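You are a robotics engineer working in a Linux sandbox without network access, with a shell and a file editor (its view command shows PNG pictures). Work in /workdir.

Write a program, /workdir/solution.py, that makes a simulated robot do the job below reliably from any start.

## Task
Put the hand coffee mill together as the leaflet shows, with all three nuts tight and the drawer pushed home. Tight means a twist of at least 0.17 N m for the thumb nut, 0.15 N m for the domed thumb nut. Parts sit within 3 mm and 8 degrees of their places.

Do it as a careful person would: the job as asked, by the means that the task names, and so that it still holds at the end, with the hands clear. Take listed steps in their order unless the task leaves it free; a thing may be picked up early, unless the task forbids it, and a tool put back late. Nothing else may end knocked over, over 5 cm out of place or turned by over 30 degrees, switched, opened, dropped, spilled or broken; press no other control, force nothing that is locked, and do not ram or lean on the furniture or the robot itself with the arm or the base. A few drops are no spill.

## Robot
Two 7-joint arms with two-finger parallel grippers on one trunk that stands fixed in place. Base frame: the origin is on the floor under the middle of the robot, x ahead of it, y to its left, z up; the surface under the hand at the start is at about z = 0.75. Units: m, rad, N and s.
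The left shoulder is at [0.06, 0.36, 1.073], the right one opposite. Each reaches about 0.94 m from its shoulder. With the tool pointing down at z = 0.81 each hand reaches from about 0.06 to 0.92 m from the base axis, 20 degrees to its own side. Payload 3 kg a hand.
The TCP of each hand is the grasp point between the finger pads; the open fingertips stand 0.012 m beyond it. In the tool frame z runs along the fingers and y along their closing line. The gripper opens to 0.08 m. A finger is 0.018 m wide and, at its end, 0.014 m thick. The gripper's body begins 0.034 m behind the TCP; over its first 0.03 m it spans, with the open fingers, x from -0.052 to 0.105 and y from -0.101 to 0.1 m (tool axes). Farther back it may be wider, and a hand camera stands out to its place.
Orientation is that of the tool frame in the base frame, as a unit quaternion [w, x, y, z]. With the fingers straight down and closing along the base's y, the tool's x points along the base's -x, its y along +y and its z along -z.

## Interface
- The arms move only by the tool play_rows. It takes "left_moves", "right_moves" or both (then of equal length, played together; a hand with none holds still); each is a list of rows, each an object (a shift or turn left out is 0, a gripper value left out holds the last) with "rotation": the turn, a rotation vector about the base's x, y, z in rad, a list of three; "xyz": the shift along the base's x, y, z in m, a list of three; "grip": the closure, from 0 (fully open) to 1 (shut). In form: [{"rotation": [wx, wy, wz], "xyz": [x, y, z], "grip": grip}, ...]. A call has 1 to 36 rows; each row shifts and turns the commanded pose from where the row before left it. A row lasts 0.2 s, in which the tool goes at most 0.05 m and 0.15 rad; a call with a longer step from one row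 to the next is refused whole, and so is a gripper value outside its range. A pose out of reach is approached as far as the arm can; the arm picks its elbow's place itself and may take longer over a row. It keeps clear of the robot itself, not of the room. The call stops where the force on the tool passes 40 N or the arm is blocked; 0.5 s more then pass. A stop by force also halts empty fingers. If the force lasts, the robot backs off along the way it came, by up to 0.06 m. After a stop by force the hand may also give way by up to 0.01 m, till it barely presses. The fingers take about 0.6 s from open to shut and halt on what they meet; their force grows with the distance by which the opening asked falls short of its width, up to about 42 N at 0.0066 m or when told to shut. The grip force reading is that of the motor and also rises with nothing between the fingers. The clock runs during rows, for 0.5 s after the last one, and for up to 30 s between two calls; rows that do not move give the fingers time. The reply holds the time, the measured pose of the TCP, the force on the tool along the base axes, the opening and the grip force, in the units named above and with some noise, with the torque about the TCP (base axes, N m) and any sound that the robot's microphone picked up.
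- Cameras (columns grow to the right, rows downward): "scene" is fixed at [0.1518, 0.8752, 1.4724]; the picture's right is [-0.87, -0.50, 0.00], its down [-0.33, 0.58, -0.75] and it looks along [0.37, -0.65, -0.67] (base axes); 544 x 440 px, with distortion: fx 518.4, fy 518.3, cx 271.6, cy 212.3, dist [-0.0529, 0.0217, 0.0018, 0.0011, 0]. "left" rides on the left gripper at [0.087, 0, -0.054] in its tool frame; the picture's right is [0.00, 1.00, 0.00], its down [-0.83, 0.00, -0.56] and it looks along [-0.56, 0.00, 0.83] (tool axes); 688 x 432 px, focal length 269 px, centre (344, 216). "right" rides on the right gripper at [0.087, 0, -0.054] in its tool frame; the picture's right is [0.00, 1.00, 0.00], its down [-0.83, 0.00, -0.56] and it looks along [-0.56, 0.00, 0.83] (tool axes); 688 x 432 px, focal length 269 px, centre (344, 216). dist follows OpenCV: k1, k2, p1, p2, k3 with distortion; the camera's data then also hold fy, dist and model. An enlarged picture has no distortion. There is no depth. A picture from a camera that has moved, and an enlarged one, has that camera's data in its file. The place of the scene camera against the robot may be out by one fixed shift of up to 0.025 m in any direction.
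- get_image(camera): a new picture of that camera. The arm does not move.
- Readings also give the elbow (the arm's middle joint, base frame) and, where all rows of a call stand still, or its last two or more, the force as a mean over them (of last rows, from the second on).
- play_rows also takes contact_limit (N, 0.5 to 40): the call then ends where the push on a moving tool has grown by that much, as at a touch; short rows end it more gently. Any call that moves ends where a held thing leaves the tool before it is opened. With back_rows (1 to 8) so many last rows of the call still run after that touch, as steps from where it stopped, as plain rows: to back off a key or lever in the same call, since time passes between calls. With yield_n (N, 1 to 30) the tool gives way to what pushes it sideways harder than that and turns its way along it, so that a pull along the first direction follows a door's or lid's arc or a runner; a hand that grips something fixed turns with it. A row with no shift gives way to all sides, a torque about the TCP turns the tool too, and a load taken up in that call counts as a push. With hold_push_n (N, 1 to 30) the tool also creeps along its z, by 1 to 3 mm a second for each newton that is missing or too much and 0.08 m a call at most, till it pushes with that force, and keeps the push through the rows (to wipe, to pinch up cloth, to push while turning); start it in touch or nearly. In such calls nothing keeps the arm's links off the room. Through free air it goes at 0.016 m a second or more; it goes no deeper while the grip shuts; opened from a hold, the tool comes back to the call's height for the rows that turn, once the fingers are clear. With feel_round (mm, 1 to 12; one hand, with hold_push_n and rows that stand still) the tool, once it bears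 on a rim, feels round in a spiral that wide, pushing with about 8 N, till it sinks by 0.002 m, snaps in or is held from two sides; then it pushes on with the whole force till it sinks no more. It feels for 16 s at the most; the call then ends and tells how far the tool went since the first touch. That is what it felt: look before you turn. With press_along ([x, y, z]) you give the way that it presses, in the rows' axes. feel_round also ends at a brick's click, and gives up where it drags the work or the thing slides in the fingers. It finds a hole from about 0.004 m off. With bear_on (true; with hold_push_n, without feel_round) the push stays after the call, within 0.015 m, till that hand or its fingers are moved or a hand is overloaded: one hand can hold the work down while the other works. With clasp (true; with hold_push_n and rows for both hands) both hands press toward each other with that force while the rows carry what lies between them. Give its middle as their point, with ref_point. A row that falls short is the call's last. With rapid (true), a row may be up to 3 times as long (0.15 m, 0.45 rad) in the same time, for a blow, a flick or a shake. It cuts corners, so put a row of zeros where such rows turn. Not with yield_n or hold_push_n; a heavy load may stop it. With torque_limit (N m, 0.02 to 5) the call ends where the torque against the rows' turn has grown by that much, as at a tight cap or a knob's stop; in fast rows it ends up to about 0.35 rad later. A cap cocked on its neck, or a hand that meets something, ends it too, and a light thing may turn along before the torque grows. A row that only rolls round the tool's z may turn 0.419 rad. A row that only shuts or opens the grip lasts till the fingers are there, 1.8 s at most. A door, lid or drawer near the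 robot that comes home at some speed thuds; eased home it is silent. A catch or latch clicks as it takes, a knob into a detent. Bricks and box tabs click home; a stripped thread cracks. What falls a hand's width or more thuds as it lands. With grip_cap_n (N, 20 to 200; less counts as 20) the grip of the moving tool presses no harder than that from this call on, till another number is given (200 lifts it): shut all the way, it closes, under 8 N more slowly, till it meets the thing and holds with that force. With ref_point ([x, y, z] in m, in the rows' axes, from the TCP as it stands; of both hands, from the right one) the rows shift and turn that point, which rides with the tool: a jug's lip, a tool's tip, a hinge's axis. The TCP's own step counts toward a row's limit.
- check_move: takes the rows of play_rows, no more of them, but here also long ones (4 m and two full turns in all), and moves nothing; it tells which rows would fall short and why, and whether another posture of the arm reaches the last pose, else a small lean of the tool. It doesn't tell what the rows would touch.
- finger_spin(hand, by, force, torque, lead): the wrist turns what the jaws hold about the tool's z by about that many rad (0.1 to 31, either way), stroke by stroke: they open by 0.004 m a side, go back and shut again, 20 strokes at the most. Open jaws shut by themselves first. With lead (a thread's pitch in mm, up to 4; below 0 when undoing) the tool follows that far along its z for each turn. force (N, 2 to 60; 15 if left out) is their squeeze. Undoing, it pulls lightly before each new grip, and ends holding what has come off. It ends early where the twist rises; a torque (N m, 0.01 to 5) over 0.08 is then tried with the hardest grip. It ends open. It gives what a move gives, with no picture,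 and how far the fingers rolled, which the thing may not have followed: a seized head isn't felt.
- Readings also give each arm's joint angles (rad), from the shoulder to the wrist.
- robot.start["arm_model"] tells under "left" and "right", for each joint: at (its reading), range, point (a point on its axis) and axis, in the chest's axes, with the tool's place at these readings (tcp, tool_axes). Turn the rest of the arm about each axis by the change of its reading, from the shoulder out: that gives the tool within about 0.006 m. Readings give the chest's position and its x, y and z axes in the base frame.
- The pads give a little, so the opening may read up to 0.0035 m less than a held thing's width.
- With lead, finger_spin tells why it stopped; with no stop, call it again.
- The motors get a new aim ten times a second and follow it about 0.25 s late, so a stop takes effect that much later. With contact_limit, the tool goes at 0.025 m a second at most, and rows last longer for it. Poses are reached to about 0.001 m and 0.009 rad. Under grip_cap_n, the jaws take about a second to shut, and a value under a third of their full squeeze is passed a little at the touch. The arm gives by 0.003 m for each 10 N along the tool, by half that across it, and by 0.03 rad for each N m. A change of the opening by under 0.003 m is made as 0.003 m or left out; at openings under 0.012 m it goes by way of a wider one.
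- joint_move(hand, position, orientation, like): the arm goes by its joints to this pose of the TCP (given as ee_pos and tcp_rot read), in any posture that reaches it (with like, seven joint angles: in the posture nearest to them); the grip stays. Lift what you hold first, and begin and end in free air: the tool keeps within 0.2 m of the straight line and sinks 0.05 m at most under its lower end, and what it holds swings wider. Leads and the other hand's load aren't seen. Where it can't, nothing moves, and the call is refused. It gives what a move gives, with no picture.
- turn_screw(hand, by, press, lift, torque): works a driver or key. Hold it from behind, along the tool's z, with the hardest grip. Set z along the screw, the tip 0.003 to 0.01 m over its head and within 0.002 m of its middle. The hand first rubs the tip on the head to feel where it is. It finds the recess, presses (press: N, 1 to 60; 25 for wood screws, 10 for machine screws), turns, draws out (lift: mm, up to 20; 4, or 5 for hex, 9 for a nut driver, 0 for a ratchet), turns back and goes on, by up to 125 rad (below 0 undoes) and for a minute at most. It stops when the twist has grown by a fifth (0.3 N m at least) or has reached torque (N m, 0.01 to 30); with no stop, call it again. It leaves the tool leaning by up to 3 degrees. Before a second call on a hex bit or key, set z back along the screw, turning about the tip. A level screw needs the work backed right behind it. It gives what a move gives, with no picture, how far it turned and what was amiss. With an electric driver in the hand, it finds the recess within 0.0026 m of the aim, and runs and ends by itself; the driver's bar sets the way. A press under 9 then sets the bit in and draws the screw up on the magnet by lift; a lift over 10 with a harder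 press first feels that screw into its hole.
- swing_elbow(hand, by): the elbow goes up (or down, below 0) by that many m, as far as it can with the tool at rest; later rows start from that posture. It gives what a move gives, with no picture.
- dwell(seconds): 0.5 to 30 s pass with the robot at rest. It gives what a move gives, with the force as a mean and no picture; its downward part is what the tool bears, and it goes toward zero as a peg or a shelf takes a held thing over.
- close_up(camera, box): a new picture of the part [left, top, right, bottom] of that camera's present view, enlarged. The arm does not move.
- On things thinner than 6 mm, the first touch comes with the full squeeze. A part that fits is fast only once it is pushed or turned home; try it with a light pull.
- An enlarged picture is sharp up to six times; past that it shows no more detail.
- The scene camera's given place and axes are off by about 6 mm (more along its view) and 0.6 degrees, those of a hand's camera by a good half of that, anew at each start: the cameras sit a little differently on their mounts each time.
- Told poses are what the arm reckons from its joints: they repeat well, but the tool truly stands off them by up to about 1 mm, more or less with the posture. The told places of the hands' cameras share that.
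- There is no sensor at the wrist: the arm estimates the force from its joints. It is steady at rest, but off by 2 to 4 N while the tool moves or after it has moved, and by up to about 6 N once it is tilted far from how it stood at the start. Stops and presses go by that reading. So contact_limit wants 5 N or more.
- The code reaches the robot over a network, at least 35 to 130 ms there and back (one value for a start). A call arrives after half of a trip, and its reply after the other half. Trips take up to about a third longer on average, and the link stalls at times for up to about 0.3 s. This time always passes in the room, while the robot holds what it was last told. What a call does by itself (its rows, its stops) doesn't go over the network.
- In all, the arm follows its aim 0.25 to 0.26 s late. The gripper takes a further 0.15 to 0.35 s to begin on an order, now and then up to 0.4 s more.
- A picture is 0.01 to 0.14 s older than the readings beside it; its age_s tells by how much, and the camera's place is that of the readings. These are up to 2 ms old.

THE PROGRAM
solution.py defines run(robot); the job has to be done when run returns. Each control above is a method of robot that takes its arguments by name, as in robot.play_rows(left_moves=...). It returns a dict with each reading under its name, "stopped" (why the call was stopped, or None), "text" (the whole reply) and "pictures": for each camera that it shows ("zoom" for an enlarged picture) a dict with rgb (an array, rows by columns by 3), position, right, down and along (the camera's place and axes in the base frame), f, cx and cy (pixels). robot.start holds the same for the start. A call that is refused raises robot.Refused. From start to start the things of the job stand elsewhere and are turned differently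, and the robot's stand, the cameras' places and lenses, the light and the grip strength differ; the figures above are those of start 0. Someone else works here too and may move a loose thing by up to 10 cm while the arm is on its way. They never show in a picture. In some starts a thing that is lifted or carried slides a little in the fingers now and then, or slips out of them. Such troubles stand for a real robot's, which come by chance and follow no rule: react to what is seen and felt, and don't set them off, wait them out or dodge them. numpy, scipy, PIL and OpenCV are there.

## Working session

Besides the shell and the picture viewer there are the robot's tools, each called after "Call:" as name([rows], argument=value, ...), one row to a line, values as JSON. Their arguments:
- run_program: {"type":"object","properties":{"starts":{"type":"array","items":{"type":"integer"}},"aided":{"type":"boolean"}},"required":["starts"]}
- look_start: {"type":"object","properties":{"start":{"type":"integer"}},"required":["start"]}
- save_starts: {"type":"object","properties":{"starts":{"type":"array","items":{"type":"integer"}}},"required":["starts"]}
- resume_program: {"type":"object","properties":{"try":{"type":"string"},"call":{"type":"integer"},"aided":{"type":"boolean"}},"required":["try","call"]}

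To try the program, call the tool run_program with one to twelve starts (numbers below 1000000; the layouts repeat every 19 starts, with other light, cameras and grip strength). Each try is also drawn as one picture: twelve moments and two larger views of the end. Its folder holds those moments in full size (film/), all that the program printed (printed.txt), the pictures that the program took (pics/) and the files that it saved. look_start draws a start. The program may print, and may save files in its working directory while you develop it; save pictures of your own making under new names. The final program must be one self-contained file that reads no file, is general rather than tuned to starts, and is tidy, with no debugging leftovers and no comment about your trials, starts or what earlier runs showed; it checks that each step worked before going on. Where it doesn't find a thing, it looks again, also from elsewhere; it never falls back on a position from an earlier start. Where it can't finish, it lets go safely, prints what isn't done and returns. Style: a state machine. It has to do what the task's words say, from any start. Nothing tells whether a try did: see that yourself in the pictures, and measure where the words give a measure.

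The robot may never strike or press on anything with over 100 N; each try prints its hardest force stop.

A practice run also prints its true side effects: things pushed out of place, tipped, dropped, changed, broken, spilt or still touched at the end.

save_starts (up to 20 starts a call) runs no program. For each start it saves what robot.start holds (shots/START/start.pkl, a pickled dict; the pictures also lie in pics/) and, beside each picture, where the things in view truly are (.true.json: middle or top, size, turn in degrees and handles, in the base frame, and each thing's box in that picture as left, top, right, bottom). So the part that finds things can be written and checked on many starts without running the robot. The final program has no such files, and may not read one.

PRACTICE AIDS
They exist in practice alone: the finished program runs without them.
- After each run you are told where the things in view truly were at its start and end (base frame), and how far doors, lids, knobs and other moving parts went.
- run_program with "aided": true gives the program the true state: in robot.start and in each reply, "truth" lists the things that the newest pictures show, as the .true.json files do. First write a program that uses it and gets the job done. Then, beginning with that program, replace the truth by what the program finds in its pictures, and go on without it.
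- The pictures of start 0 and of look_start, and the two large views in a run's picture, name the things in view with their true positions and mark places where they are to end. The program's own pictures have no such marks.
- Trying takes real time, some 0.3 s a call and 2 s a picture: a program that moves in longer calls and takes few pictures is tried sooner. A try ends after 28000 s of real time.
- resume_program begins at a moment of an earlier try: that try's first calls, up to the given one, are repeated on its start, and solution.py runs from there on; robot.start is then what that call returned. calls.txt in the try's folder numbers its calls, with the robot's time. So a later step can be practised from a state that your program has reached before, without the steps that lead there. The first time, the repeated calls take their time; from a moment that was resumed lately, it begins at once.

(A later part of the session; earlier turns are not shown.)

```bash
cd /workdir && sed -n 1,330p dev/f_plan.py
```

```text
# --------------------------------------------------------------------------- planning

LEANS = (0, 0.3, -0.3, 0.55, -0.45, 0.8)
HOVER = 45 * MM             # how far over a grasp the hand stops to look
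RUN_UP = 12 * MM            # how far before the drawer's knob it begins its push
OUTLOOK = 90 * MM           # how far over that place it has both the drawer and the case in view
RISE, CLEAR = 20 * MM, 30 * MM      # how far it rises with a part that it has taken, and from one that it has let go
SKIM = 1.2 * MM             # how near the fingertips go to what a part lies on
LEAST_ROOM, AMPLE_ROOM = 3 * MM, 15 * MM
CAUTIONS = (1, 0.5, 0.2)    # the shares of these margins that are tried in turn
TO_TAKE, TO_LET_GO = 13 * MM, 9 * MM        # how much wider than a part the fingers open
SCREW_OPENING = 33 * MM
DRAWER_LANE = np.array([[(-48, -234, 5), (48, -64, 60)]]) * MM
FAIR_SWEEP, LEAST_SWEEP = 0.85, 0.3         # of one stroke on a nut, rad
# How the case may wander on the table while the nuts are tightened.
DRIFTS = [np.r_[6 * MM * shift, 0.07 * side * Z] for shift, side in ((X, 1), (-Y, 1), (Y, -1), (-X, -1))]
STAND_OFF = 0.1             # from how far the second hand comes in to stop the crank
KNOB_ROOM = 0.5             # and how far round the mill from the crank's knob it has to do so, rad

# A hand's hold on a part: the tool's pose in the part's axes, and the width between the fingers.
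Hold = namedtuple("Hold", "arm part grip width")
# A part's way from a hold to a goal, which is its entry on the mill or else a place on the table.
Move = namedtuple("Move", "hold goal fitting")


def first(findings):
    return next(filter(None, findings), None)


def lowest(shape, frame):
    return (shape.cloud @ frame[2, :3]).min() + frame[2, 3]


def grasps(part, frame, fitting):
    """The grips on a part that lies at a frame, as (cost, grip, width), the cheapest first."""
    found, floor = [], lowest(part.shape, frame) + SKIM
    for number, pinch in enumerate(part.pinches):
        if fitting and not pinch.fits:
            continue
        if pinch.closings is not None:
            closings = [frame[:3, :3] @ closing for closing in pinch.closings]
        elif abs(frame[2, 2]) > 0.95:
            closings = [frame[:3, :3] @ level(2 * math.pi * k / ROUND) for k in range(ROUND)]
        else:
            closings = [side * unit(np.cross(frame[:3, 2], Z)) for side in (-1, 1)]
        x, y, z = carry(frame, np.array(pinch.centre) * MM)
        for closing, lean, deeper in product(closings, LEANS, (0, 4)):
            tip = z - (pinch.depth + deeper) * MM
            if abs(closing[2]) < 0.3 and not (deeper and (tip < floor - 2 * MM or frame[2, 2] > 0.95)):
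                tool = stance((x, y, max(tip, floor) + tip_drop(lean)), math.atan2(-closing[0], closing[1]), lean)
                found.append(((12 * abs(lean) + 0.5 * number) * MM, inverse(frame) @ tool, pinch.width * MM))
    return sorted(found, key=lambda entry: entry[0])


def rough_grasps(part, frame):
    """Grips from any side on whatever of a part lies between the pads; they only serve to get it out of a corner."""
    cloud = carry(frame, part.shape.cloud)
    x, y, z = cloud.mean(0)
    for lean, k in product(LEANS, range(ROUND)):
        tool = stance((x, y, max(z - 6 * MM, cloud[:, 2].min() + SKIM) + tip_drop(lean)), 2 * math.pi * k / ROUND, lean)
        inside = carry(inverse(tool), cloud)
        across = inside[((inside > FINGER[0, 0]) & (inside < FINGER[0, 1]))[:, ::2].all(1), 1]
        if len(across) and np.ptp(across) < SPAN - TO_LET_GO:
            grip = inverse(frame) @ tool @ pose(Y * (across.min() + across.max()) / 2)
            yield (12 * abs(lean) + 20) * MM + 0.3 * np.ptp(across), grip, np.ptp(across)


def straddles(part, frame, tool, width):
    """Whether the open hand can come down over a part and close on nothing but the place meant."""
    cloud = carry(inverse(tool) @ frame, part.shape.cloud)
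    return (gap_to_boxes(cloud, finger_boxes(width + 1.5 * MM), MM) > 0
            and gap_to_boxes(cloud, HULL, 4 * MM) > 2.5 * MM
            and all(gap_to_boxes(cloud - tool[2, :3] * rise, finger_boxes(min(width + TO_TAKE, SPAN)), MM) > 0.3 * MM
                    for rise in (0, 10 * MM, 25 * MM)))


def toppled(shape, rotation, axis):
    """How a shape that is let go in this orientation comes to lie, rolling about a level axis; None if in doubt."""
    angles = np.radians(np.arange(-120, 121, 2))
    ups = np.array([rotation.T @ turn(-axis * angle) @ Z for angle in angles])
    heights = -((shape.cloud - shape.cloud.mean(0)) @ ups.T).min(0)
    ends = []
    for i in (len(angles) // 2 - 2, len(angles) // 2 + 2):
        while 0 < i < len(angles) - 1 and min(heights[i - 1], heights[i + 1]) < heights[i]:
            i += 1 if heights[i + 1] < heights[i - 1] else -1
        ends.append(angles[i])
    return turn(axis * ends[0]) @ rotation if abs(ends[0] - ends[1]) < 0.05 else None


def covered(points, cloud, margin):
    """Which points lie beside a cloud, seen from above, and not much higher than it."""
    near = cKDTree(cloud[:, :2]).query(points[:, :2], distance_upper_bound=margin)[0] < margin
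    return near & (points[:, 2] < cloud[:, 2].max() + 0.06)


def longest_run(flags):
    """The start and the length of the longest run of true flags round a circle."""
    best = (0, 0)
    for start in range(len(flags)):
        length = next((k for k in range(len(flags)) if not flags[(start + k) % len(flags)]), len(flags))
        best = max(best, (length, start))
    return best[::-1]


class Bench:
    """What is known of the table top, and the ways that the arms can take over it."""

    def __init__(self, left, right):
        self.left, self.right = self.arms = left, right
        self.parts = mill_parts()
        self.case, self.spindle, self.ring, self.hopper, *self.nuts, self.collar, self.crank, self.dome, self.drawer = \
            self.parts
        self.bottles = []
        self.fixed = np.zeros((0, 3))       # everything on the table that is no part of the mill
        self.cruise = 0                     # the least height of a way, raised when a hand has met something unseen
        self.kept_side = math.nan           # the side of the mill that the crank's knob has to leave free
        self.caution = 1                    # see CAUTIONS

    def other(self, arm):
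        return self.right if arm is self.left else self.left

    def safest(self, search):
        """The first thing that a search comes up with, under ever smaller margins; None if there is none."""
        for self.caution in CAUTIONS:
            found = first(search())
            if found:
                return found
        self.caution = 1
        return None

    def bulk(self, part, frame):
        """A cloud over a part. Under the mounted crank it reaches down, as no hand can get past it to go there."""
        cloud = carry(frame, part.shape.cloud)
        drops = (0.04, 0.08) if part is self.crank and frame[2, 3] > TABLE + 0.14 else ()
        return np.vstack([cloud, *(cloud[::3] - Z * drop for drop in drops)])

    def cloud(self, *without):
        there = (part for part in self.parts if part.frame is not None and part not in without)
        return np.vstack([self.fixed, *(self.bulk(part, part.frame) for part in there)])

    def seen(self):
        return [part for part in self.parts + self.bottles if part.known]

    def loose(self):
        return [part for part in self.parts if part.known and not part.mounted and part is not self.case]

    def raise_skyline(self, points):
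        """Takes those points of a relief for fixed things that lie on no known part."""
        for part in self.seen():
            points = points[~covered(points, part.cloud, 20 * MM)]
        bottles = (carry(bottle.frame, bottle.shape.cloud * (1.2, 1.2, 1.03)) for bottle in self.bottles)
        self.fixed = np.vstack([skyline(points), *bottles])

    def note(self, part, frame):
        """Takes note of where a part lies; what was taken for a fixed thing there is that part."""
        if part is self.case:
            self.place_case(frame)
        part.frame, part.known = frame, True
        self.fixed = self.fixed[~covered(self.fixed, part.cloud, 12 * MM)]

    def place_case(self, frame):
        for part in self.parts:
            if part.mounted:
                part.frame = frame @ inverse(self.case.frame) @ part.frame
        self.case.frame = frame

    def entries(self, part):
        """The poses, all alike, in which a part can enter the mill."""
        entry, count = self.case.frame @ part.entry, part.symmetry
        if part is self.crank:
            entry, count = pose(entry[:3, 3], yaw=yaw_of(self.spindle.frame)), 4
        return [entry @ pose(yaw=2 * math.pi * k / count) for k in range(count)]

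    def nearest_entry(self, part):
        return min(self.entries(part), key=lambda entry: np.linalg.norm(turn_between(part.frame, entry)))

    def way(self, part):
        return self.case.frame[:3, :3] @ part.way

    def home(self, part):
        """The pose of a part that has been screwed or pushed on from its entry."""
        return shifted(self.case.frame @ part.entry, -self.way(part) * part.rest_of_way * MM)

    def on_way(self, part, frame):
        """The upright pose on a part's way into the mill that is nearest to a frame."""
        place, way = inverse(self.case.frame) @ frame, np.array(part.way)
        position = part.entry[:3, 3] + way * ((place - part.entry)[:3, 3] @ way)
        return self.case.frame @ pose(position, yaw=yaw_of(place))

    def admit(self, part):
        """Counts a part as mounted if it was seen at its entry or on its way home from there, and tells whether so."""
        place = inverse(self.case.frame) @ part.frame
        off, way = place[:3, 3] - part.entry[:3, 3], np.array(part.way)
        beside, short = (9 * MM, 50 * MM) if part is self.drawer else (3 * MM, part.slack + 1 * MM)
        part.mounted = bool(part.known and np.linalg.norm(np.cross(off, way)) < beside and tilt_of(place) < 0.2
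                            and -(part.rest_of_way + 3) * MM < off @ way < short)
        if part.mounted:
            part.done = not part.rest_of_way
            part.frame = shifted(self.on_way(part, part.frame), -self.way(part) * (off @ way if part.done else 0))
        return part.mounted

    # ---- taking and placing

    def ease(self, arm, tools, opening, cloud):
        """A score for the room and the reach of an arm along these tool poses; None if it lacks either."""
        gap, hand = room(tools[0], opening, cloud), carry(tools[0], [0 * Z, WRIST[1]])
        if gap < self.caution * LEAST_ROOM or np.hypot(*(hand - self.other(arm).parking[:3, 3]).T[:2]).min() < 0.27:
            return None
        slack = 0.6
        for tool in tools:
            joints = arm.solve(tool)
            if joints is None or arm.forearm_room(joints, cloud) < self.caution * AMPLE_ROOM:
                return None
            slack = min(slack, arm.slack(joints))
        lane = (tool for a, b in zip(tools, tools[1:]) for tool in between(a, b, stride=0.016))
        if any(room(tool, opening, cloud) < self.caution * LEAST_ROOM for tool in lane):
            return None
        return min(gap, AMPLE_ROOM) + 10 * MM * slack

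    def taking(self, hold, frame, cloud):
        tool = frame @ hold.grip
        tried = any(apart(tool, other) < 5 * MM and np.allclose(tool, other, atol=0.2) for other in hold.part.spoilt)
        if tried or not straddles(hold.part, frame, tool, hold.width):
            return None
        return self.ease(hold.arm, [tool, shifted(tool, Z * HOVER)], min(hold.width + TO_TAKE, SPAN), cloud)

    def holds(self, arms, part, cloud, anyhow=False):
        """The holds in which these arms can take a part where it lies, each with its score."""
        grips = [*grasps(part, part.frame, False), *(rough_grasps(part, part.frame) if anyhow else ())]
        for arm, (cost, grip, width) in product(arms, grips):
            hold = Hold(arm, part, grip, width)
            ease = self.taking(hold, part.frame, cloud)
            if ease is not None:
                yield hold, ease - cost

    def landing(self, hold, cloud, scores):
        """The best entry for a held part, with its score; scores keeps what was worked out before."""
        back, best = self.way(hold.part) * hold.part.gates[0] * MM, (None, None)
        for entry in self.entries(hold.part):
            tool = entry @ hold.grip
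            if tool[2, 2] > -0.1 or hold.part is self.crank and abs(wrap(yaw_of(entry) - self.kept_side)) < KNOB_ROOM + 0.1:
                continue
            key = (hold.arm.side, *np.round(tool[:3] * [30, 30, 30, 1000]).astype(int).flat)
            if key not in scores:
                tools = [shifted(tool, way) for way in (0 * Z, Z * CLEAR, back + Z * CLEAR, back)]
                scores[key] = self.ease(hold.arm, tools, hold.width + TO_LET_GO, cloud)
            if scores[key] is not None and (best[0] is None or scores[key] > best[0]):
                best = scores[key], entry
        return best

    def direct(self, arm, part, frame, scores, any_will_do=False):
        """The best move that takes a part from a frame straight onto the mill, if there is one."""
        cloud, best = self.cloud(part), (-math.inf, None)
        for cost, grip, width in grasps(part, frame, True):
            if 2 * (AMPLE_ROOM + 6 * MM) - cost <= best[0] or (any_will_do and best[1]):
                break
            hold = Hold(arm, part, grip, width)
            there, entry = self.landing(hold, cloud, scores)
            here = None if there is None else self.taking(hold, frame, cloud)
            if here is not None:
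                swing = abs(wrap(heading_of(entry @ grip) - heading_of(frame @ grip)))
                best = max(best, (here + there - cost - 0.3 * MM * swing, Move(hold, entry, True)), key=lambda e: e[0])
        return best[1]

    def free_spots(self, near, cloud):
        """A few places on the table, well apart, with much room about them and not far from a point."""
        grid = np.array(list(product(np.arange(0.38, 0.72, 0.02), np.arange(-0.1, 0.66, 0.02))))
        gaps = cKDTree(cloud[:, :2]).query(grid)[0]
        spots = []
        for i in np.argsort(0.12 * np.linalg.norm(grid - near[:2], axis=1) - np.minimum(gaps, 0.16)):
            if len(spots) < 4 and all(np.linalg.norm(grid[i] - spot) > 0.09 for spot in spots):
                spots.append(grid[i])
        return spots

    @staticmethod
    def lay_down(hold):
        """The lean at which a held part is best put on the table, and how it then comes to lie at heading 0."""
        shape, up, best = hold.part.shape, hold.grip[2, :3], (math.inf, None, None)
        for lean in (math.atan2(up[0], -up[2]), *np.arange(-0.59, 1.2, 0.07)):
            tool = stance((0, 0, 0), 0, lean)
            frame = tool @ inverse(hold.grip)
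            drop = max(lowest(shape, frame) - underside(tool), 0)
            lying = toppled(shape, frame[:3, :3], Y) if drop < 12 * MM and abs(lean) < 1.2 else None
            if lying is not None:
                tilt = math.acos(np.clip(abs(lying[2, 2]) if hold.part.reversible else lying[2, 2], -1, 1))
                fall = np.linalg.norm(turn_between(frame, lying))
                cost = tilt + 0.4 * fall + 3 * max(fall - 0.7, 0) + drop / (20 * MM) + 0.6 * max(abs(lean) - 0.9, 0)
                best = min(best, (cost, lean, lying), key=lambda entry: entry[0])
        return best

    def set_downs(self, hold, spots, cloud, heading):
        """Places on the table for a held part, as (its pose when let go, its pose at rest)."""
        _, lean, lying = self.lay_down(hold)
        shape = hold.part.shape
        for spot, swing in product(spots if lean is not None else (), sorted(np.arange(-6, 6) * math.pi / 6, key=abs)):
            poses = []
            for frame in (stance((0, 0, 0), 0, lean) @ inverse(hold.grip), pose(rotation=lying)):
                frame = pose(yaw=heading + swing) @ frame
                poses.append(shifted(frame, [*spot - hold.part.middle(frame)[:2], TABLE - lowest(shape, frame)]))
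            poses[0] = shifted(poses[0], Z * max(TABLE - underside(poses[0] @ hold.grip), 0))
            tool = poses[0] @ hold.grip
            if (gap_to_boxes(carry(inverse(poses[0]), cloud), shape.bounds[None]) > AMPLE_ROOM
                    and self.ease(hold.arm, [tool, shifted(tool, Z * HOVER)], hold.width + TO_LET_GO, cloud)):
                yield poses

    def staged(self, arm, part, suits):
        """A move that puts a part on the table in a pose that suits a test, and as upright as it can."""
        cloud = self.cloud(part)
        holds = sorted(self.holds([arm], part, cloud), key=lambda entry: 0.15 * self.lay_down(entry[0])[0] - entry[1])
        spots = self.free_spots(part.middle(), cloud)
        for hold, _ in holds[:6]:
            for goal, lying in islice(self.set_downs(hold, spots, cloud, heading_of(part.frame @ hold.grip)), 16):
                if suits(lying):
                    return Move(hold, goal, False)
        return None

    def rights(self, hold):
        """Whether a part can be put down from a hold a good deal more upright than it lies."""
        lying = self.lay_down(hold)[2]
        return lying is not None and tilt_of(lying) < tilt_of(hold.part.frame) - 0.5

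    def aside(self, part, *spared):
        """A move that takes a loose part to a free place, away from the spared clouds too."""
        cloud = self.cloud(part)
        spots = self.free_spots(part.middle(), np.vstack([self.cloud(), *spared]))
        for hold, _ in sorted(self.holds(self.arms, part, cloud, True), key=lambda entry: -entry[1]):
            for goal, _ in self.set_downs(hold, spots, np.vstack([cloud, *spared]), heading_of(part.frame @ hold.grip)):
                return Move(hold, goal, False)
```

```bash
cd /workdir && sed -n 331,580p dev/f_plan.py
```

```text
        return None

    def built(self, part):
        """A cloud over the fixed things and over the mill as it will stand when a part's turn comes."""
        frame, earlier = self.case.frame, self.parts[1:self.parts.index(part)]
        near = self.fixed[np.linalg.norm(self.fixed - frame[:3, 3], axis=1) < 0.7]
        places = [(one, frame @ one.entry) for one in earlier]
        if part is self.dome:
            places += [(self.crank, frame @ self.crank.entry @ pose(yaw=k * math.pi / 4)) for k in range(1, 8)]
        return np.vstack([near, self.case.cloud, *(self.bulk(*place) for place in places)])

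    def barred(self, part, stage):
        """Whether the mill, built up to a stage, keeps both hands from a part where it lies."""
        return (apart(part.frame, self.case.frame) < 0.3 and not any(self.holds(self.arms, part, self.built(stage)))
                and any(self.holds(self.arms, part, self.fixed)))

    def onward(self, part):
        """A move that fits a part, or else one that lays it down in a better way; None if there is none."""
        def nearer(lying):
            return (tilt_of(lying) < tilt_of(part.frame) - 0.5
                    or any(self.direct(arm, part, lying, scores, True) for arm in self.arms))

        def rightable(lying):
            return any(self.taking(hold, lying, cloud) for hold in righting)

        cloud, scores = self.cloud(part), {}
        move = (first(self.direct(arm, part, part.frame, scores) for arm in self.arms)
                or first(self.staged(arm, part, nearer) for arm in self.arms))
        if move is None and tilt_of(part.frame) > 0.5:
            holds = (Hold(arm, part, *grasp[1:]) for arm in self.arms for grasp in grasps(part, part.frame, False))
            righting = [hold for hold in holds if self.rights(hold)]
            move = first(self.staged(arm, part, rightable) for arm in self.arms)
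        return move

    def hindrances(self, part):
        """The loose parts but for which a part could be moved onward."""
        near = {other: other.frame for other in self.loose() if other is not part
                and min(np.linalg.norm(other.middle() - one.middle()) for one in (part, self.case)) < 0.25}
        for other in near:
            other.frame = None
        move = near and self.onward(part)
        for other, frame in near.items():
            other.frame = frame
        return [other for other in near if move and (self.taking(move.hold, part.frame, other.cloud) is None
                                                     or move.fitting and not self.landing(move.hold, other.cloud, {})[0])]

    def moves(self, part):
        """Moves that serve to bring a part to its place, the better kinds first; None for a kind that has none."""
        if part in (self.spindle, self.hopper):
            yield from (self.aside(other) for other in self.loose() if other is not part and self.barred(other, other))
        yield self.onward(part)
        yield from map(self.aside, self.hindrances(part))
        place = part.middle()
        if self.caution < 1 and np.linalg.norm(self.free_spots(place, self.cloud(part))[0] - place[:2]) > 0.05:
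            yield self.aside(part)

    def shoves(self, part):
        """Strokes of the shut fingers, as (arm, start, end), that push a part's upper half: toward a free place,
        across its length, and so as to tip it onto its foot."""
        own, cloud = part.cloud, self.cloud(part)
        foot, top = own[:, 2].min(), own[:, 2].max()
        aim = np.array([*own[own[:, 2] > (foot + top) / 2, :2].mean(0), (foot + top) / 2 - 2 * MM])
        wish = 0.04 * unit(np.array([*self.free_spots(aim, cloud)[0], aim[2]]) - aim) - (top - foot) * part.frame[:3, 2]
        length, beside = (0.045 if foot < TABLE + 0.02 else 0.02), cKDTree(cloud[cloud[:, 2] > foot + 5 * MM])
        for way in sorted(map(level, np.arange(16) * math.pi / 8), key=lambda way: -way @ wish - np.ptp(own @ np.cross(Z, way))):
            gaps = [beside.query(own + way * share * length)[0].min() for share in (0, 0.5, 1)]
            if min(gaps) < min(gaps[0] - 1 * MM, 10 * MM):
                continue
            for lean, arm, heading in product(LEANS, self.arms, np.arange(12) * math.pi / 6):
                tool = stance(aim + Z * tip_drop(lean), heading, lean)
                starts = (shifted(tool, -way * back) for back in np.arange(0.012, 0.13, 0.004))
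                start = next((one for one in starts if room(one, 0, own, 1) > 4 * MM), None)
                if start is not None:
                    end = shifted(start, way * (length + 5 * MM))
                    if (self.ease(arm, [start, shifted(start, Z * HOVER)], 0, np.vstack([cloud, own]))
                            and self.ease(arm, [start, end, shifted(end, Z * HOVER)], 0, cloud)):
                        yield arm, start, end

    # ---- screwing and pushing

    @staticmethod
    def screw_tool(part, position, heading):
        pinch = part.pinches[0]
        return stance(position + Z * ((pinch.centre[2] - pinch.depth) * MM + tip_drop(0)), heading)

    def window(self, part, cloud, least, need=6 * MM):
        """The heading at which a stroke on a nut begins and how far it can go from there; None if too little."""
        home, step, flags, need = self.home(part)[:3, 3], 2 * math.pi / 42, [], self.caution * need
        for k in range(42):
            tool = self.screw_tool(part, home, -k * step)
            joints = self.left.solve(tool) if room(tool, SCREW_OPENING, cloud) > need else None
            flags.append(joints is not None and self.left.forearm_room(joints, cloud) > 0.7 * need)
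        start, length = longest_run(flags)
        sweep = min((length - 1) * step, 1.8)
        return (-(start + (length - 1) / 2) * step + sweep / 2, sweep) if sweep > least else None

    def brakes(self, cloud, least=FAIR_SWEEP):
        """Poses in which the right hand's shut fingers stand in the way of the crank's knob, each with its side
        of the mill and the domed nut's window beside that hand."""
        centre = carry(self.case.frame, Z * 0.168)
        towards = self.right.bearing(centre) + math.pi
        for aside, lean in product((0, 0.3, -0.3, 0.6, -0.6, 0.9, -0.9, 1.2), (-1.0, -1.2, -0.8)):
            side = towards + aside
            tool = stance(centre + 0.085 * level(side) + Z * tip_drop(lean), side + math.pi, lean)
            if self.ease(self.right, [tool, tool @ pose(-Z * STAND_OFF)], 0, cloud):
                other = self.right.cloud(tool, self.right.solve(tool), 0)
                other = other[other[:, 2] > centre[2] + 0.02]
                window = self.window(self.dome, np.vstack([cloud, other]), least, 22 * MM)
                if window:
                    yield tool, side, *window

    def pusher(self, cloud):
        """An arm, and the pose in which its shut fingers touch the knob of the drawer when that is home."""
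        knob = self.home(self.drawer) @ pose(DRAWER_KNOB)
        back = self.way(self.drawer) * (self.drawer.rest_of_way * MM + RUN_UP)
        for arm, lean in product((self.left, self.right), (-0.45, 0.85)):
            tool = stance((0, 0, 0), -math.copysign(math.pi / 2, lean), lean)
            tool = knob @ shifted(tool, -carry(tool, (math.copysign(9.3, lean) * MM, 0, 12 * MM)))
            if self.ease(arm, [tool, shifted(tool, back), shifted(tool, back + Z * OUTLOOK)], 0, cloud):
                return arm, tool
        return None

    # ---- the case's place

    def can_land(self, part):
        """Whether some hold on the upright part would bring it onto the mill when its turn comes."""
        cloud, upright, scores = self.built(part), pose(Z * TABLE), {}
        return any(self.landing(Hold(arm, part, grip, width), cloud, scores)[0] for arm in self.arms
                   for _, grip, width in grasps(part, upright, True) if straddles(part, upright, upright @ grip, width))

    def workable(self, frame, *leaving):
        """Whether every later step has room and is within reach with the case at this frame, once some parts are
        leaving its way."""
        if gap_to_boxes(carry(inverse(frame), self.fixed), DRAWER_LANE) < 4 * MM:
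            return False
        before, self.case.frame = self.case.frame, frame
        answer = (all(self.window(nut, self.built(nut), FAIR_SWEEP) for nut in self.nuts)
                  and self.pusher(self.built(self.drawer)) and any(self.brakes(self.built(self.crank)))
                  and all(self.can_land(part) for part in (self.drawer, self.ring, self.hopper))
                  and not any(self.barred(part, self.spindle) for part in self.loose() if part not in leaving))
        self.case.frame = before
        return bool(answer)

    def roomy(self, frame, margin, *leaving):
        """Whether the case's place stays workable however the case may wander, with this margin."""
        return all(self.workable(nudged(frame, margin * drift), *leaving) for drift in (np.zeros(6), *DRIFTS))

    def shunts(self):
        """Places to which the bare case can go without passing over a fixed thing, each with the loose parts that
        lie in its way; the least troublesome first."""
        start, loose = self.case.frame, self.loose()
        outline = self.case.shape.cloud[self.case.shape.cloud[:, 2] == 0]
        outline = outline[np.abs(outline).max(1) > 0.07][::2]
        clouds = [self.fixed, *(part.cloud for part in loose)]
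        owners = np.repeat(np.arange(len(clouds) + 1), [*map(len, clouds), 1])
        tree, found = cKDTree(np.vstack(clouds)[:, :2]), []
        for x, y, swing in product(*start[:2, 3, None] + np.arange(-0.3, 0.31, 0.03), np.radians(range(-180, 180, 15))):
            if x > 0.38 and 0 < y < 0.5:
                goal = pose((x, y, TABLE), yaw=yaw_of(start) + swing)
                cost = apart(start, goal) + 0.06 * abs(swing)
                swept = np.vstack([carry(frame, outline) for frame in between(start, goal, swing, 0.015)])[:, :2]
                met = {*owners[tree.query(swept, distance_upper_bound=8 * MM)[1]],
                       *owners[tree.query(swept[-len(outline):], distance_upper_bound=22 * MM)[1]]}
                if 0 not in met:
                    in_way = [part for i, part in enumerate(loose) if i + 1 in met]
                    found.append((cost + 0.15 * len(in_way), goal, in_way))
        return [entry[1:] for entry in sorted(found, key=lambda entry: entry[0])]

    def relocation(self):
        """The next move that serves to bring the bare case to a workable place."""
        case, cloud = self.case, self.cloud(self.case)
        holds = [hold for hold, _ in islice(self.holds([self.left], case, cloud), 8)]
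        for goal, in_way in self.shunts():
            if not self.roomy(goal, 1.3, *in_way):
                continue
            for hold in holds:
                tool = goal @ hold.grip
                if self.ease(self.left, [tool, shifted(tool, Z * HOVER)], hold.width + TO_LET_GO, cloud):
                    lane = (carry(frame, case.shape.cloud) for frame in between(case.frame, goal))
                    move = self.aside(in_way[0], *lane) if in_way else Move(hold, goal, False)
                    if move:
                        return move
                    break
        return None

    # ---- ways through the air

    def viewpoints(self, arm, target, radius, heading, leans):
        """Tool poses near a heading whose camera has the ball of this radius round a target in plain sight."""
        cloud = self.cloud()
        around = cloud[np.linalg.norm(cloud - target, axis=1) > radius + 0.02]
        for aside, lean in product(sorted(np.arange(-8, 8) * math.pi / 8, key=abs), leans):
            for distance in 1.2 * radius + np.array([0.15, 0.21, 0.28]):
                tool = stance((0, 0, 0), heading + aside, lean)
                tool = shifted(tool, target - carry(tool @ CAMERA, Z * distance))
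                if (gap_to_rod(around, target, (tool @ CAMERA)[:3, 3], 4 * MM) > 0
                        and room(tool, SPAN, cloud, 1) > 22 * MM and self.ease(arm, [tool], SPAN, cloud)):
                    yield tool
                    break

    def path(self, arm, course, opening, cloud, hold):
        """A course, raised so that it leads a hand over everything; a load is kept low."""
        def clear(tool):
            if room(tool, opening, cloud, 1) < (AMPLE_ROOM if hold else 22 * MM):
                return False
            if hold is None:
                return tool[2, 3] > TABLE + 0.035
            frame, shape = tool @ inverse(hold.grip), hold.part.shape
            return (lowest(shape, frame) > TABLE + 12 * MM
                    and gap_to_boxes(carry(inverse(frame), cloud), shape.bounds[None]) > 12 * MM)

        start, *_, goal = poses = [arm.tool, *course]
        heights = [max(min(start[2, 3], goal[2, 3]) if hold else tool[2, 3], self.cruise) for tool in poses]
        for i, tool in enumerate(poses):
            while heights[i] < TABLE + 0.5 and not clear(shifted(tool, Z * (heights[i] - tool[2, 3]))):
                heights[i] += 0.008
        heights = np.array([max(heights[max(i - 1, 0):i + 2]) for i in range(len(poses))])
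        heights[[0, -1]] = np.maximum(heights[[0, -1]], (start[2, 3], goal[2, 3]))
        heights = np.minimum(np.maximum.accumulate(heights), np.maximum.accumulate(heights[::-1])[::-1])
        raised = [arm.within_reach(shifted(tool, Z * (z - tool[2, 3])), start, goal) for tool, z in zip(poses, heights)]
        way = [start]
        for tool in (*raised, goal):
            if not np.allclose(tool, way[-1], atol=1e-5):
                way += between(way[-1], tool, stride=0.045 if len(way) > 1 else 0.02)
        return way[1:]

    def round_hopper(self, arm, goal):
        """A tool pose beside the mill, if the straight way to a goal leads over the hopper's open bowl."""
        centre, (start, end) = self.case.frame[:3, 3] * (1, 1, 0), (tool[:3, 3] * (1, 1, 0) for tool in (arm.tool, goal))
        if gap_to_rod(centre[None], start, end, 0.06) > 0:
            return []
        out = unit(end - centre)
        side = unit(np.cross(Z, out) * (np.cross(Z, out) @ (start - centre)))
        beside = pose(centre + 0.12 * side + 0.03 * out + Z * (goal[2, 3] + HOVER), goal[:3, :3])
        return [beside] if self.ease(arm, [beside], SCREW_OPENING, self.cloud(*self.nuts)) else []

    def route(self, arm, goal, righted, opening, cloud, hold):
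        """A path that the arm can follow in a good posture, turning either way round; None if there is none."""
        short = wrap(heading_of(goal) - heading_of(arm.tool))
        for swing in (short, short - math.copysign(2 * math.pi, short)):
            course = arm.course(goal, swing, righted)
            if arm.track(course):
                way = self.path(arm, course, opening, cloud, hold)
                track = arm.track(way)
                if (track and arm.droop(track[-1]) < 0.7 and abs(track[-1][2]) < 1.1
                        and all(arm.forearm_room(joints, cloud) > 0 for joints in track)):
                    return way
        return None
```

```bash
cd /workdir && cat dev/d_arm.py dev/z_drop.py dev/lg.sh
```

```text
# --------------------------------------------------------------------------- the arms

DOWN = np.diag([-1.0, 1.0, -1.0])
CAMERA = pose((0.0866, 0, -0.0539), turn(-Y * 0.5975) @ turn(Z * math.pi / 2))
SPAN = 0.08                 # the widest opening
TOUCH = 8                   # the push, in N, at which a guarded move stops

# The hand as boxes (lowest corner, highest corner) in the tool's axes, and the wrist behind it as a rod.
BODY = np.array([[(-22, -101, -60), (22, 101, -34)], [(-32, -104, -125), (32, 104, -60)],
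                 [(-52, -25, -90), (-22, 25, -45)]]) * MM
CAMERA_BOXES = np.array([[(70, -16, -72), (106, 16, -35)], [(22, -8, -100), (70, 8, -62)]]) * MM
HULL = np.vstack([BODY, CAMERA_BOXES])
HULL_CORNERS = np.vstack([list(product(*box.T)) for box in HULL])
FINGER = np.array([[(-9.3, 0, -6.6), (9.3, 14.5, 12)], [(-10.5, 7, -16), (10.5, 21, -6.6)],
                   [(-10.8, 12, -34), (10.8, 28, -16)]]) * MM
WRIST = (-0.15 * Z, -0.23 * Z, 0.052)


class Dropped(Setback):
    """What the hand held has left it."""


class Refused(Setback):
    """The robot would not take a call."""


class Blocked(Setback):
    """An arm was stopped on its way."""


def stance(position, heading, lean=0.0):
    """A tool pose with a level closing line. With heading 0 the camera is on the robot's side of the hand;
    a lean above 0 raises the camera."""
    return pose(position, turn(Z * heading) @ turn(Y * lean) @ DOWN)


def heading_of(tool):
    return math.atan2(-tool[0, 1], tool[1, 1])


def tip_drop(lean):
    """How far the lowest corner of a finger lies under the TCP."""
    return (12 * math.cos(lean) + 8 * abs(math.sin(lean))) * MM


def underside(tool):
    """The height of the highest surface that the hand can work on in this pose."""
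    tips = tool[2, 3] - tip_drop(math.atan2(tool[2, 0], -tool[2, 2]))
    return min(tips + 1.5 * MM, carry(tool, HULL_CORNERS)[:, 2].min() - 4 * MM)


def finger_boxes(opening):
    finger = FINGER + Y * opening / 2
    return np.vstack([finger, np.sort(finger * (1, -1, 1), axis=1)])


def boxes_shape(boxes):
    shape = Shape(3.0)
    for box in boxes:
        shape.box(*box.T / MM, edges=False)
    return shape


def gap_to_boxes(points, boxes, enough=0.03):
    """The least distance from any of the points to any of the boxes, up to enough; below 0 inside one."""
    points = points[((points > boxes[:, 0].min(0) - enough) & (points < boxes[:, 1].max(0) + enough)).all(1)]
    for low, high in boxes:
        out = np.maximum(low - points, points - high)
        inmost = np.maximum(np.maximum(out[:, 0], out[:, 1]), out[:, 2])
        near = inmost < enough
        gaps = np.linalg.norm(np.maximum(out[near], 0), axis=1) + np.minimum(inmost[near], 0)
        enough = gaps.min(initial=enough)
    return enough


def gap_to_rod(points, a, b, radius):
    share = np.clip((points - a) @ (b - a) / ((b - a) @ (b - a)), 0, 1)
    return np.linalg.norm(points - a - np.outer(share, b - a), axis=1).min(initial=1.0) - radius


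def room(tool, opening, cloud, finger_weight=3):
    """How near the hand comes to the table and to a cloud; a gap at the fingers counts for more."""
    cloud = cloud[cloud[:, 2] > min(tool[2, 3], carry(tool, HULL_CORNERS)[:, 2].min()) - 0.045]
    cloud = carry(inverse(tool), cloud[((cloud - carry(tool, -0.1 * Z)) ** 2).sum(1) < 0.22 ** 2])
    return min(finger_weight * gap_to_boxes(cloud, finger_boxes(opening)), gap_to_boxes(cloud, HULL),
               gap_to_rod(cloud, *WRIST), carry(tool, HULL_CORNERS)[:, 2].min() - TABLE)


def between(start, end, swing=None, stride=0.04):
    """Poses along a straight way, the last of them its end; swing is the change of heading."""
    if swing is None:
        swing = wrap(heading_of(end) - heading_of(start))
    shift, rest = end[:3, 3] - start[:3, 3], turn_between(start, turn(-Z * swing) @ end[:3, :3])
    count = math.ceil(max(np.linalg.norm(shift) / stride, (abs(swing) + np.linalg.norm(rest)) / 0.135, 1))
    return [pose(start[:3, 3] + s * shift, turn(Z * s * swing) @ turn(s * rest) @ start[:3, :3])
            for s in np.arange(1, count + 1) / count]


class Arm:
    """One arm: its readings, its joints' geometry, its camera, and the calls that move it."""

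    def __init__(self, robot, side):
        self.robot, self.side = robot, side
        self.reading = robot.start
        model = robot.start["arm_model"][side]
        chest = pose(robot.start["chest position"], np.array(robot.start["chest axes"]).T)
        self.rest, self.limits = np.array(model["at"]), np.array(model["range"])
        self.pivots, self.axes = carry(chest, model["point"]), unit(np.array(model["axis"]) @ chest[:3, :3].T)
        self.handed = np.sign(self.axes[0, 2])      # the two arms are mirror images
        self.tool_at_rest = self.tool
        self.parking = stance((0.35, 0.55 if side == "left" else -0.45, 1.15), 0)
        self.mount = np.eye(4)          # the camera's true pose in the axes of its told pose
        self.calibrated = False
        self.white = self.view(robot.start["pictures"][side]).white

    # ---- readings

    def read(self, name):
        return np.array(self.reading[f"{self.side}_{name}"])

    @property
    def tool(self):
        w, x, y, z = self.read("tcp_rot")
        return pose(self.read("ee_pos"), Rotation.from_quat([x, y, z, w]).as_matrix())

    @property
    def joints(self):
        return self.read("joint angles")

    @property
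    def opening(self):
        return float(self.read("opening"))

    # ---- geometry

    def links(self, joints):
        """The tool's pose, and each joint's place and axis, at these angles."""
        rotation, shift, pivots, axes = np.eye(3), np.zeros(3), [], []
        for pivot, axis, angle in zip(self.pivots, self.axes, joints - self.rest):
            pivots.append(rotation @ pivot + shift)
            axes.append(rotation @ axis)
            rotation = rotation @ turn(axis * angle)
            shift = pivots[-1] - rotation @ pivot
        return pose(shift, rotation) @ self.tool_at_rest, np.array(pivots), np.array(axes)

    def bearing(self, position):
        x, y, _ = position - self.pivots[0]
        return math.atan2(y, x)

    def stretch(self, tool):
        """From the shoulder to the wrist, at a tool pose."""
        return carry(tool, -0.207 * Z) - self.pivots[0]

    def within_reach(self, tool, *reached):
        """A tool pose, drawn toward the shoulder if it stretches the arm both far and more than some others do."""
        out, most = self.stretch(tool), max([0.79, *(np.linalg.norm(self.stretch(one)) for one in reached)])
        return shifted(tool, -unit(out) * max(np.linalg.norm(out) - most, 0))

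    def aloft(self, tool):
        """A tool pose brought to the height of the shoulder, at an easy distance from it."""
        out = (tool[:3, 3] - self.pivots[0]) * (1, 1, 0)
        return pose(self.pivots[0] + unit(out) * np.clip(np.linalg.norm(out), 0.42, 0.55) + Z * 0.04, tool[:3, :3])

    def course(self, goal, swing, righted=False):
        """Poses that lead to a goal with this change of heading; if righted, the hand points straight down between."""
        if not righted:
            return between(self.tool, goal, swing, 0.03)
        here, there = (self.within_reach(stance(tool[:3, 3], heading_of(tool))) for tool in (self.tool, goal))
        legs = (self.tool, here, 0), (here, there, swing), (there, goal, 0)
        return [tool for leg in legs for tool in between(*leg, 0.03)]

    def slack(self, joints):
        """How far the joints are from their limits, and the elbow from being straight."""
        return min((joints - self.limits[:, 0]).min(), (self.limits[:, 1] - joints).min(), joints[3] - 0.5)

    def droop(self, joints):
        """By what angle the elbow has swung from its highest place round the line from shoulder to wrist."""
        shoulder, elbow, wrist = self.links(joints)[1][[0, 3, 4]]
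        return math.acos(np.clip(unit(np.cross(wrist - shoulder, Z)) @ unit(np.cross(wrist - shoulder, elbow - shoulder)), -1, 1))

    def _approach(self, target, joints, upright=0.0):
        """The joint angles one least step nearer to a tool pose, and how far off the tool was before it."""
        tool, pivots, axes = self.links(joints)
        error = np.r_[target[:3, 3] - tool[:3, 3], 0.3 * turn_between(tool, target)]
        jacobian = np.vstack([np.cross(axes, tool[:3, 3] - pivots).T, 0.3 * axes.T])
        wish = -upright * joints * (np.arange(7) == 2)
        step = wish + jacobian.T @ np.linalg.solve(jacobian @ jacobian.T + 1e-5 * np.eye(6), error - jacobian @ wish)
        return joints + step / max(1, np.abs(step).max() / 0.5), np.linalg.norm(error)

    def solve(self, target):
        """Joint angles for a tool pose, elbow up and well inside the limits; None if there are none."""
        out = self.stretch(target)
        if np.linalg.norm(out) > 0.81:
            return None
        bearing, middle = math.atan2(out[1], out[0]), self.limits[6].mean()
        joints = np.array([self.handed * bearing, 0.2, 0, 2.0, 0, 1.0, self.handed * (bearing - heading_of(target))])
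        for count in range(16):
            joints, error = self._approach(target, joints, 0.5)
            if count > 2 and error < 0.5 * MM:
                joints[6] = middle + wrap(joints[6] - middle)
                return joints if self.slack(joints) > 0.2 and abs(joints[2]) < 0.7 and abs(joints[4]) < 1.7 else None
        return None

    def track(self, poses):
        """The joint angles that the arm will take along these poses; None if it cannot follow them freely."""
        joints = self.joints
        track = [joints]
        least = min(0.06, self.slack(joints) - 0.02)
        for target in poses:
            for _ in range(7):
                joints, error = self._approach(target, joints)
                if error < 2 * MM:
                    break
            if error > 2 * MM or self.slack(joints) < least:
                return None
            track.append(joints)
        return track

    def forearm(self, joints):
        """The forearm as rods (one end, other end, radius); it meets the wrist from one side."""
        _, pivots, axes = self.links(joints)
        wrist, back, side = pivots[4], -self.handed * axes[4], self.handed * axes[5]
        return [(wrist, wrist + 0.08 * side, 0.052), (wrist + 0.085 * side, wrist + 0.06 * side + 0.2 * back, 0.042),
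                (wrist + 0.23 * back, pivots[3], 0.066)]

    def forearm_room(self, joints, cloud):
        cloud = cloud[cloud[:, 2] > TABLE + 0.04][::3]
        return min(min(gap_to_rod(cloud, a, b, radius), min(a[2], b[2]) - radius - TABLE - 0.04)
                   for a, b, radius in self.forearm(joints))

    def cloud(self, tool, joints, opening):
        """Points over the hand, the wrist and the forearm."""
        ball = unit(np.array([way for way in product((-2, -1, 0, 1, 2), repeat=3) if max(np.abs(way)) == 2]))
        rods = [(carry(tool, WRIST[0]), carry(tool, WRIST[1]), WRIST[2]), *self.forearm(joints)]
        balls = [centre + radius * ball for a, b, radius in rods for centre in np.linspace(a, b, 5)]
        return np.vstack([carry(tool, boxes_shape([*finger_boxes(opening), *HULL]).cloud), *balls])

    # ---- calls

    def call(self, name, **arguments):
        try:
            reply = getattr(self.robot, name)(**arguments)
        except self.robot.Refused as refusal:
            raise Refused(f"{name} was refused: {refusal}")
        if f"{self.side}_ee_pos" in reply:
            self.reading = reply
        if "left the tool" in (reply.get("stopped") or ""):
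            raise Dropped("the part slipped out of the fingers")
        return reply

    def play(self, rows, guard=None):
        """Plays rows. With a guard (N) a touch ends them quietly; otherwise any stop is a setback."""
        options = {"contact_limit": guard} if guard else {}
        for i in range(0, len(rows), 36):
            stopped = self.call("play_rows", **{f"{self.side}_moves": rows[i:i + 36]}, **options)["stopped"]
            if stopped and guard:
                return
            if stopped:
                raise Blocked(f"the {self.side} arm was stopped: {stopped}")

    def follow(self, poses, opening=None, guard=None):
        poses = [self.tool, *poses]
        rows = [{"xyz": (b[:3, 3] - a[:3, 3]).tolist(), "rotation": turn_between(a, b).tolist()}
                for a, b in zip(poses[:-1], poses[1:])]
        if opening is not None:
            rows = rows or [{}]
            rows[len(rows) // 3].update(self.grip_row(opening))
        self.play(rows, guard)

    def go(self, target):
        self.follow(between(self.tool, target, stride=0.02))

    def shift(self, shift):
        self.go(shifted(self.tool, shift))

    def settle(self, target):
        """Goes to a pose nearby and takes up what the arm falls short of it."""
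        for _ in range(3):
            if apart(self.tool, target) > 0.25 * MM or np.linalg.norm(turn_between(self.tool, target)) > 0.005:
                self.go(target)

    def feel(self, target, guard=TOUCH):
        """Goes slowly to a pose, or till it touches something; returns how far it fell short."""
        way = unit(target[:3, 3] - self.tool[:3, 3])
        self.follow(between(self.tool, target, stride=5 * MM), guard=guard)
        return (target[:3, 3] - self.tool[:3, 3]) @ way

    def wriggle(self, target, way):
        """Presses along a way and feels round till the load sinks in; returns how far it then is from a pose."""
        self.call("play_rows", **{f"{self.side}_moves": [{}, {}]}, hold_push_n=TOUCH, feel_round=3, press_along=way.tolist())
        return (target[:3, 3] - self.tool[:3, 3]) @ way

    def swing_to(self, target):
        joints = self.solve(target)
        if joints is None:
            raise Refused("the pose is out of reach")
        x, y, z, w = Rotation.from_matrix(target[:3, :3]).as_quat().tolist()
        self.call("joint_move", hand=self.side, position=target[:3, 3].tolist(), orientation=[w, x, y, z],
                  like=joints.tolist())

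    def change_posture(self, target):
        """If the hand is high over everything, takes it by the joints to a pose, if need be by way of a plain one."""
        if self.tool[2, 3] > TABLE + 0.33:
            try:
                self.swing_to(target)
            except Refused:
                self.swing_to(stance(self.tool[:3, 3], self.bearing(self.tool[:3, 3])))
                self.swing_to(target)

    def raise_elbow(self):
        if self.droop(self.joints) > 0.35:
            self.call("swing_elbow", hand=self.side, by=0.3)

    def stroke_rows(self, sweep, width, opening):
        """Rows that grip a knurled head as hard as the fingers can, turn it clockwise, let go and turn back."""
        count = math.ceil(sweep / 0.38)
        there, back = ([{"rotation": [0, 0, way * sweep / count]}] * count for way in (-1, 1))
        return [self.grip_row(width - 7 * MM), *there, self.grip_row(opening), *back]

    def withstands(self, torque):
        """Whether the knurled head between the fingers takes this twist without turning on."""
        reply = self.call("finger_spin", hand=self.side, by=0.7, force=60, torque=torque, lead=PITCH / MM)
        if reply["stopped"] and "torque asked" not in reply["stopped"]:
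            raise Setback(f"the stroke was stopped: {reply['stopped']}")
        return bool(reply["stopped"]) and abs(reply["fingers rolled"]) < 0.3

    @staticmethod
    def grip_row(opening):
        return {"grip": float(np.clip(1 - opening / SPAN, 0, 1))}

    def grip(self, opening):
        self.play([self.grip_row(opening)])

    def look(self, points=None):
        """A picture of the hand's camera, enlarged round the points if there are any."""
        if points is None:
            picture = self.call("get_image", camera=self.side)["pictures"][self.side]
        else:
            lens = self.robot.start["pictures"][self.side]
            size = np.array(lens["rgb"].shape[1::-1])
            seen = carry(inverse(self.tool @ CAMERA @ self.mount), points)
            pixels = [lens["cx"], lens["cy"]] + lens["f"] * seen[:, :2] / np.maximum(seen[:, 2:], 0.01)
            pixels = np.clip(pixels, 0, size)
            half = size / 2 * np.clip((np.ptp(pixels, axis=0) / size).max(), 1 / 6, 0.99)
            middle = np.clip((pixels.min(0) + pixels.max(0)) / 2, half, size - half)
            box = [int(round(edge)) for edge in (*(middle - half), *(middle + half))]
            picture = self.call("close_up", camera=self.side, box=box)["pictures"]["zoom"]
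        return self.view(picture)

    def view(self, picture):
        view = View(picture, self.mount)
        view.screens = [(boxes_shape([*finger_boxes(self.opening), BODY[0]]), self.tool)]
        return view

# ---- practice only: the hand lets go of parts in mid-way, to exercise the recovery; nuts are not tightened
_DROP={}; _RNG=[None]
_follow2=Arm.follow
def follow2(a,poses,*x,**k):
    j=_J[0]; h=j.crew.hold
    if _RNG[0] is None: _RNG[0]=np.random.default_rng(int(abs(j._start['left_ee_pos'][0]*1e4))+SEED)
    if h and h.arm is a and j.move.fitting and len(poses)>5 and h.part not in _DROP and sys._getframe(2).f_code.co_name=='_travel'*0+'travel':
        _DROP[h.part]=1
        if _RNG[0].random()<CHANCE.get(h.part.name,0.6):
            n=int(_RNG[0].integers(2,len(poses)-1)); P=[a.tool,*poses[:n+1]]
            rows=[{"xyz":(q[:3,3]-p[:3,3]).tolist(),"rotation":turn_between(p,q).tolist()} for p,q in zip(P,P[1:])]
            rows[-3]['grip']=max(1-(h.width+0.008)/0.08,0); a.play(rows)
            log('   LET GO',h.part.name,'row',n,'of',len(poses),fmt(a.tool@inverse(h.grip))); raise Dropped('let go on purpose')
    _follow2(a,poses,*x,**k)
Arm.follow=follow2
def _tight(j): j.step.done=True; return State.PLAN
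Job.tighten=_tight
SEED=0; CHANCE={}; TIME_ALLOWED=2300; _CAP[0]=2500; SETBACKS_A_STEP=7
#!/bin/sh
# lg.sh dir from to
sed -e 's/ q \[.*//' -e 's/stopped in row.*as much as was asked.*/touch/' -e 's/; the commanded pose.*//' -e 's/ (the readings.*//' -e 's/np.float64//g' -e 's/  */ /g' runs/$1/log.txt | awk -v a=$2 -v b=$3 '$1>=a && $1<=b' | grep -v "call play_rows.*touch" | cut -c1-${4:-150}
```

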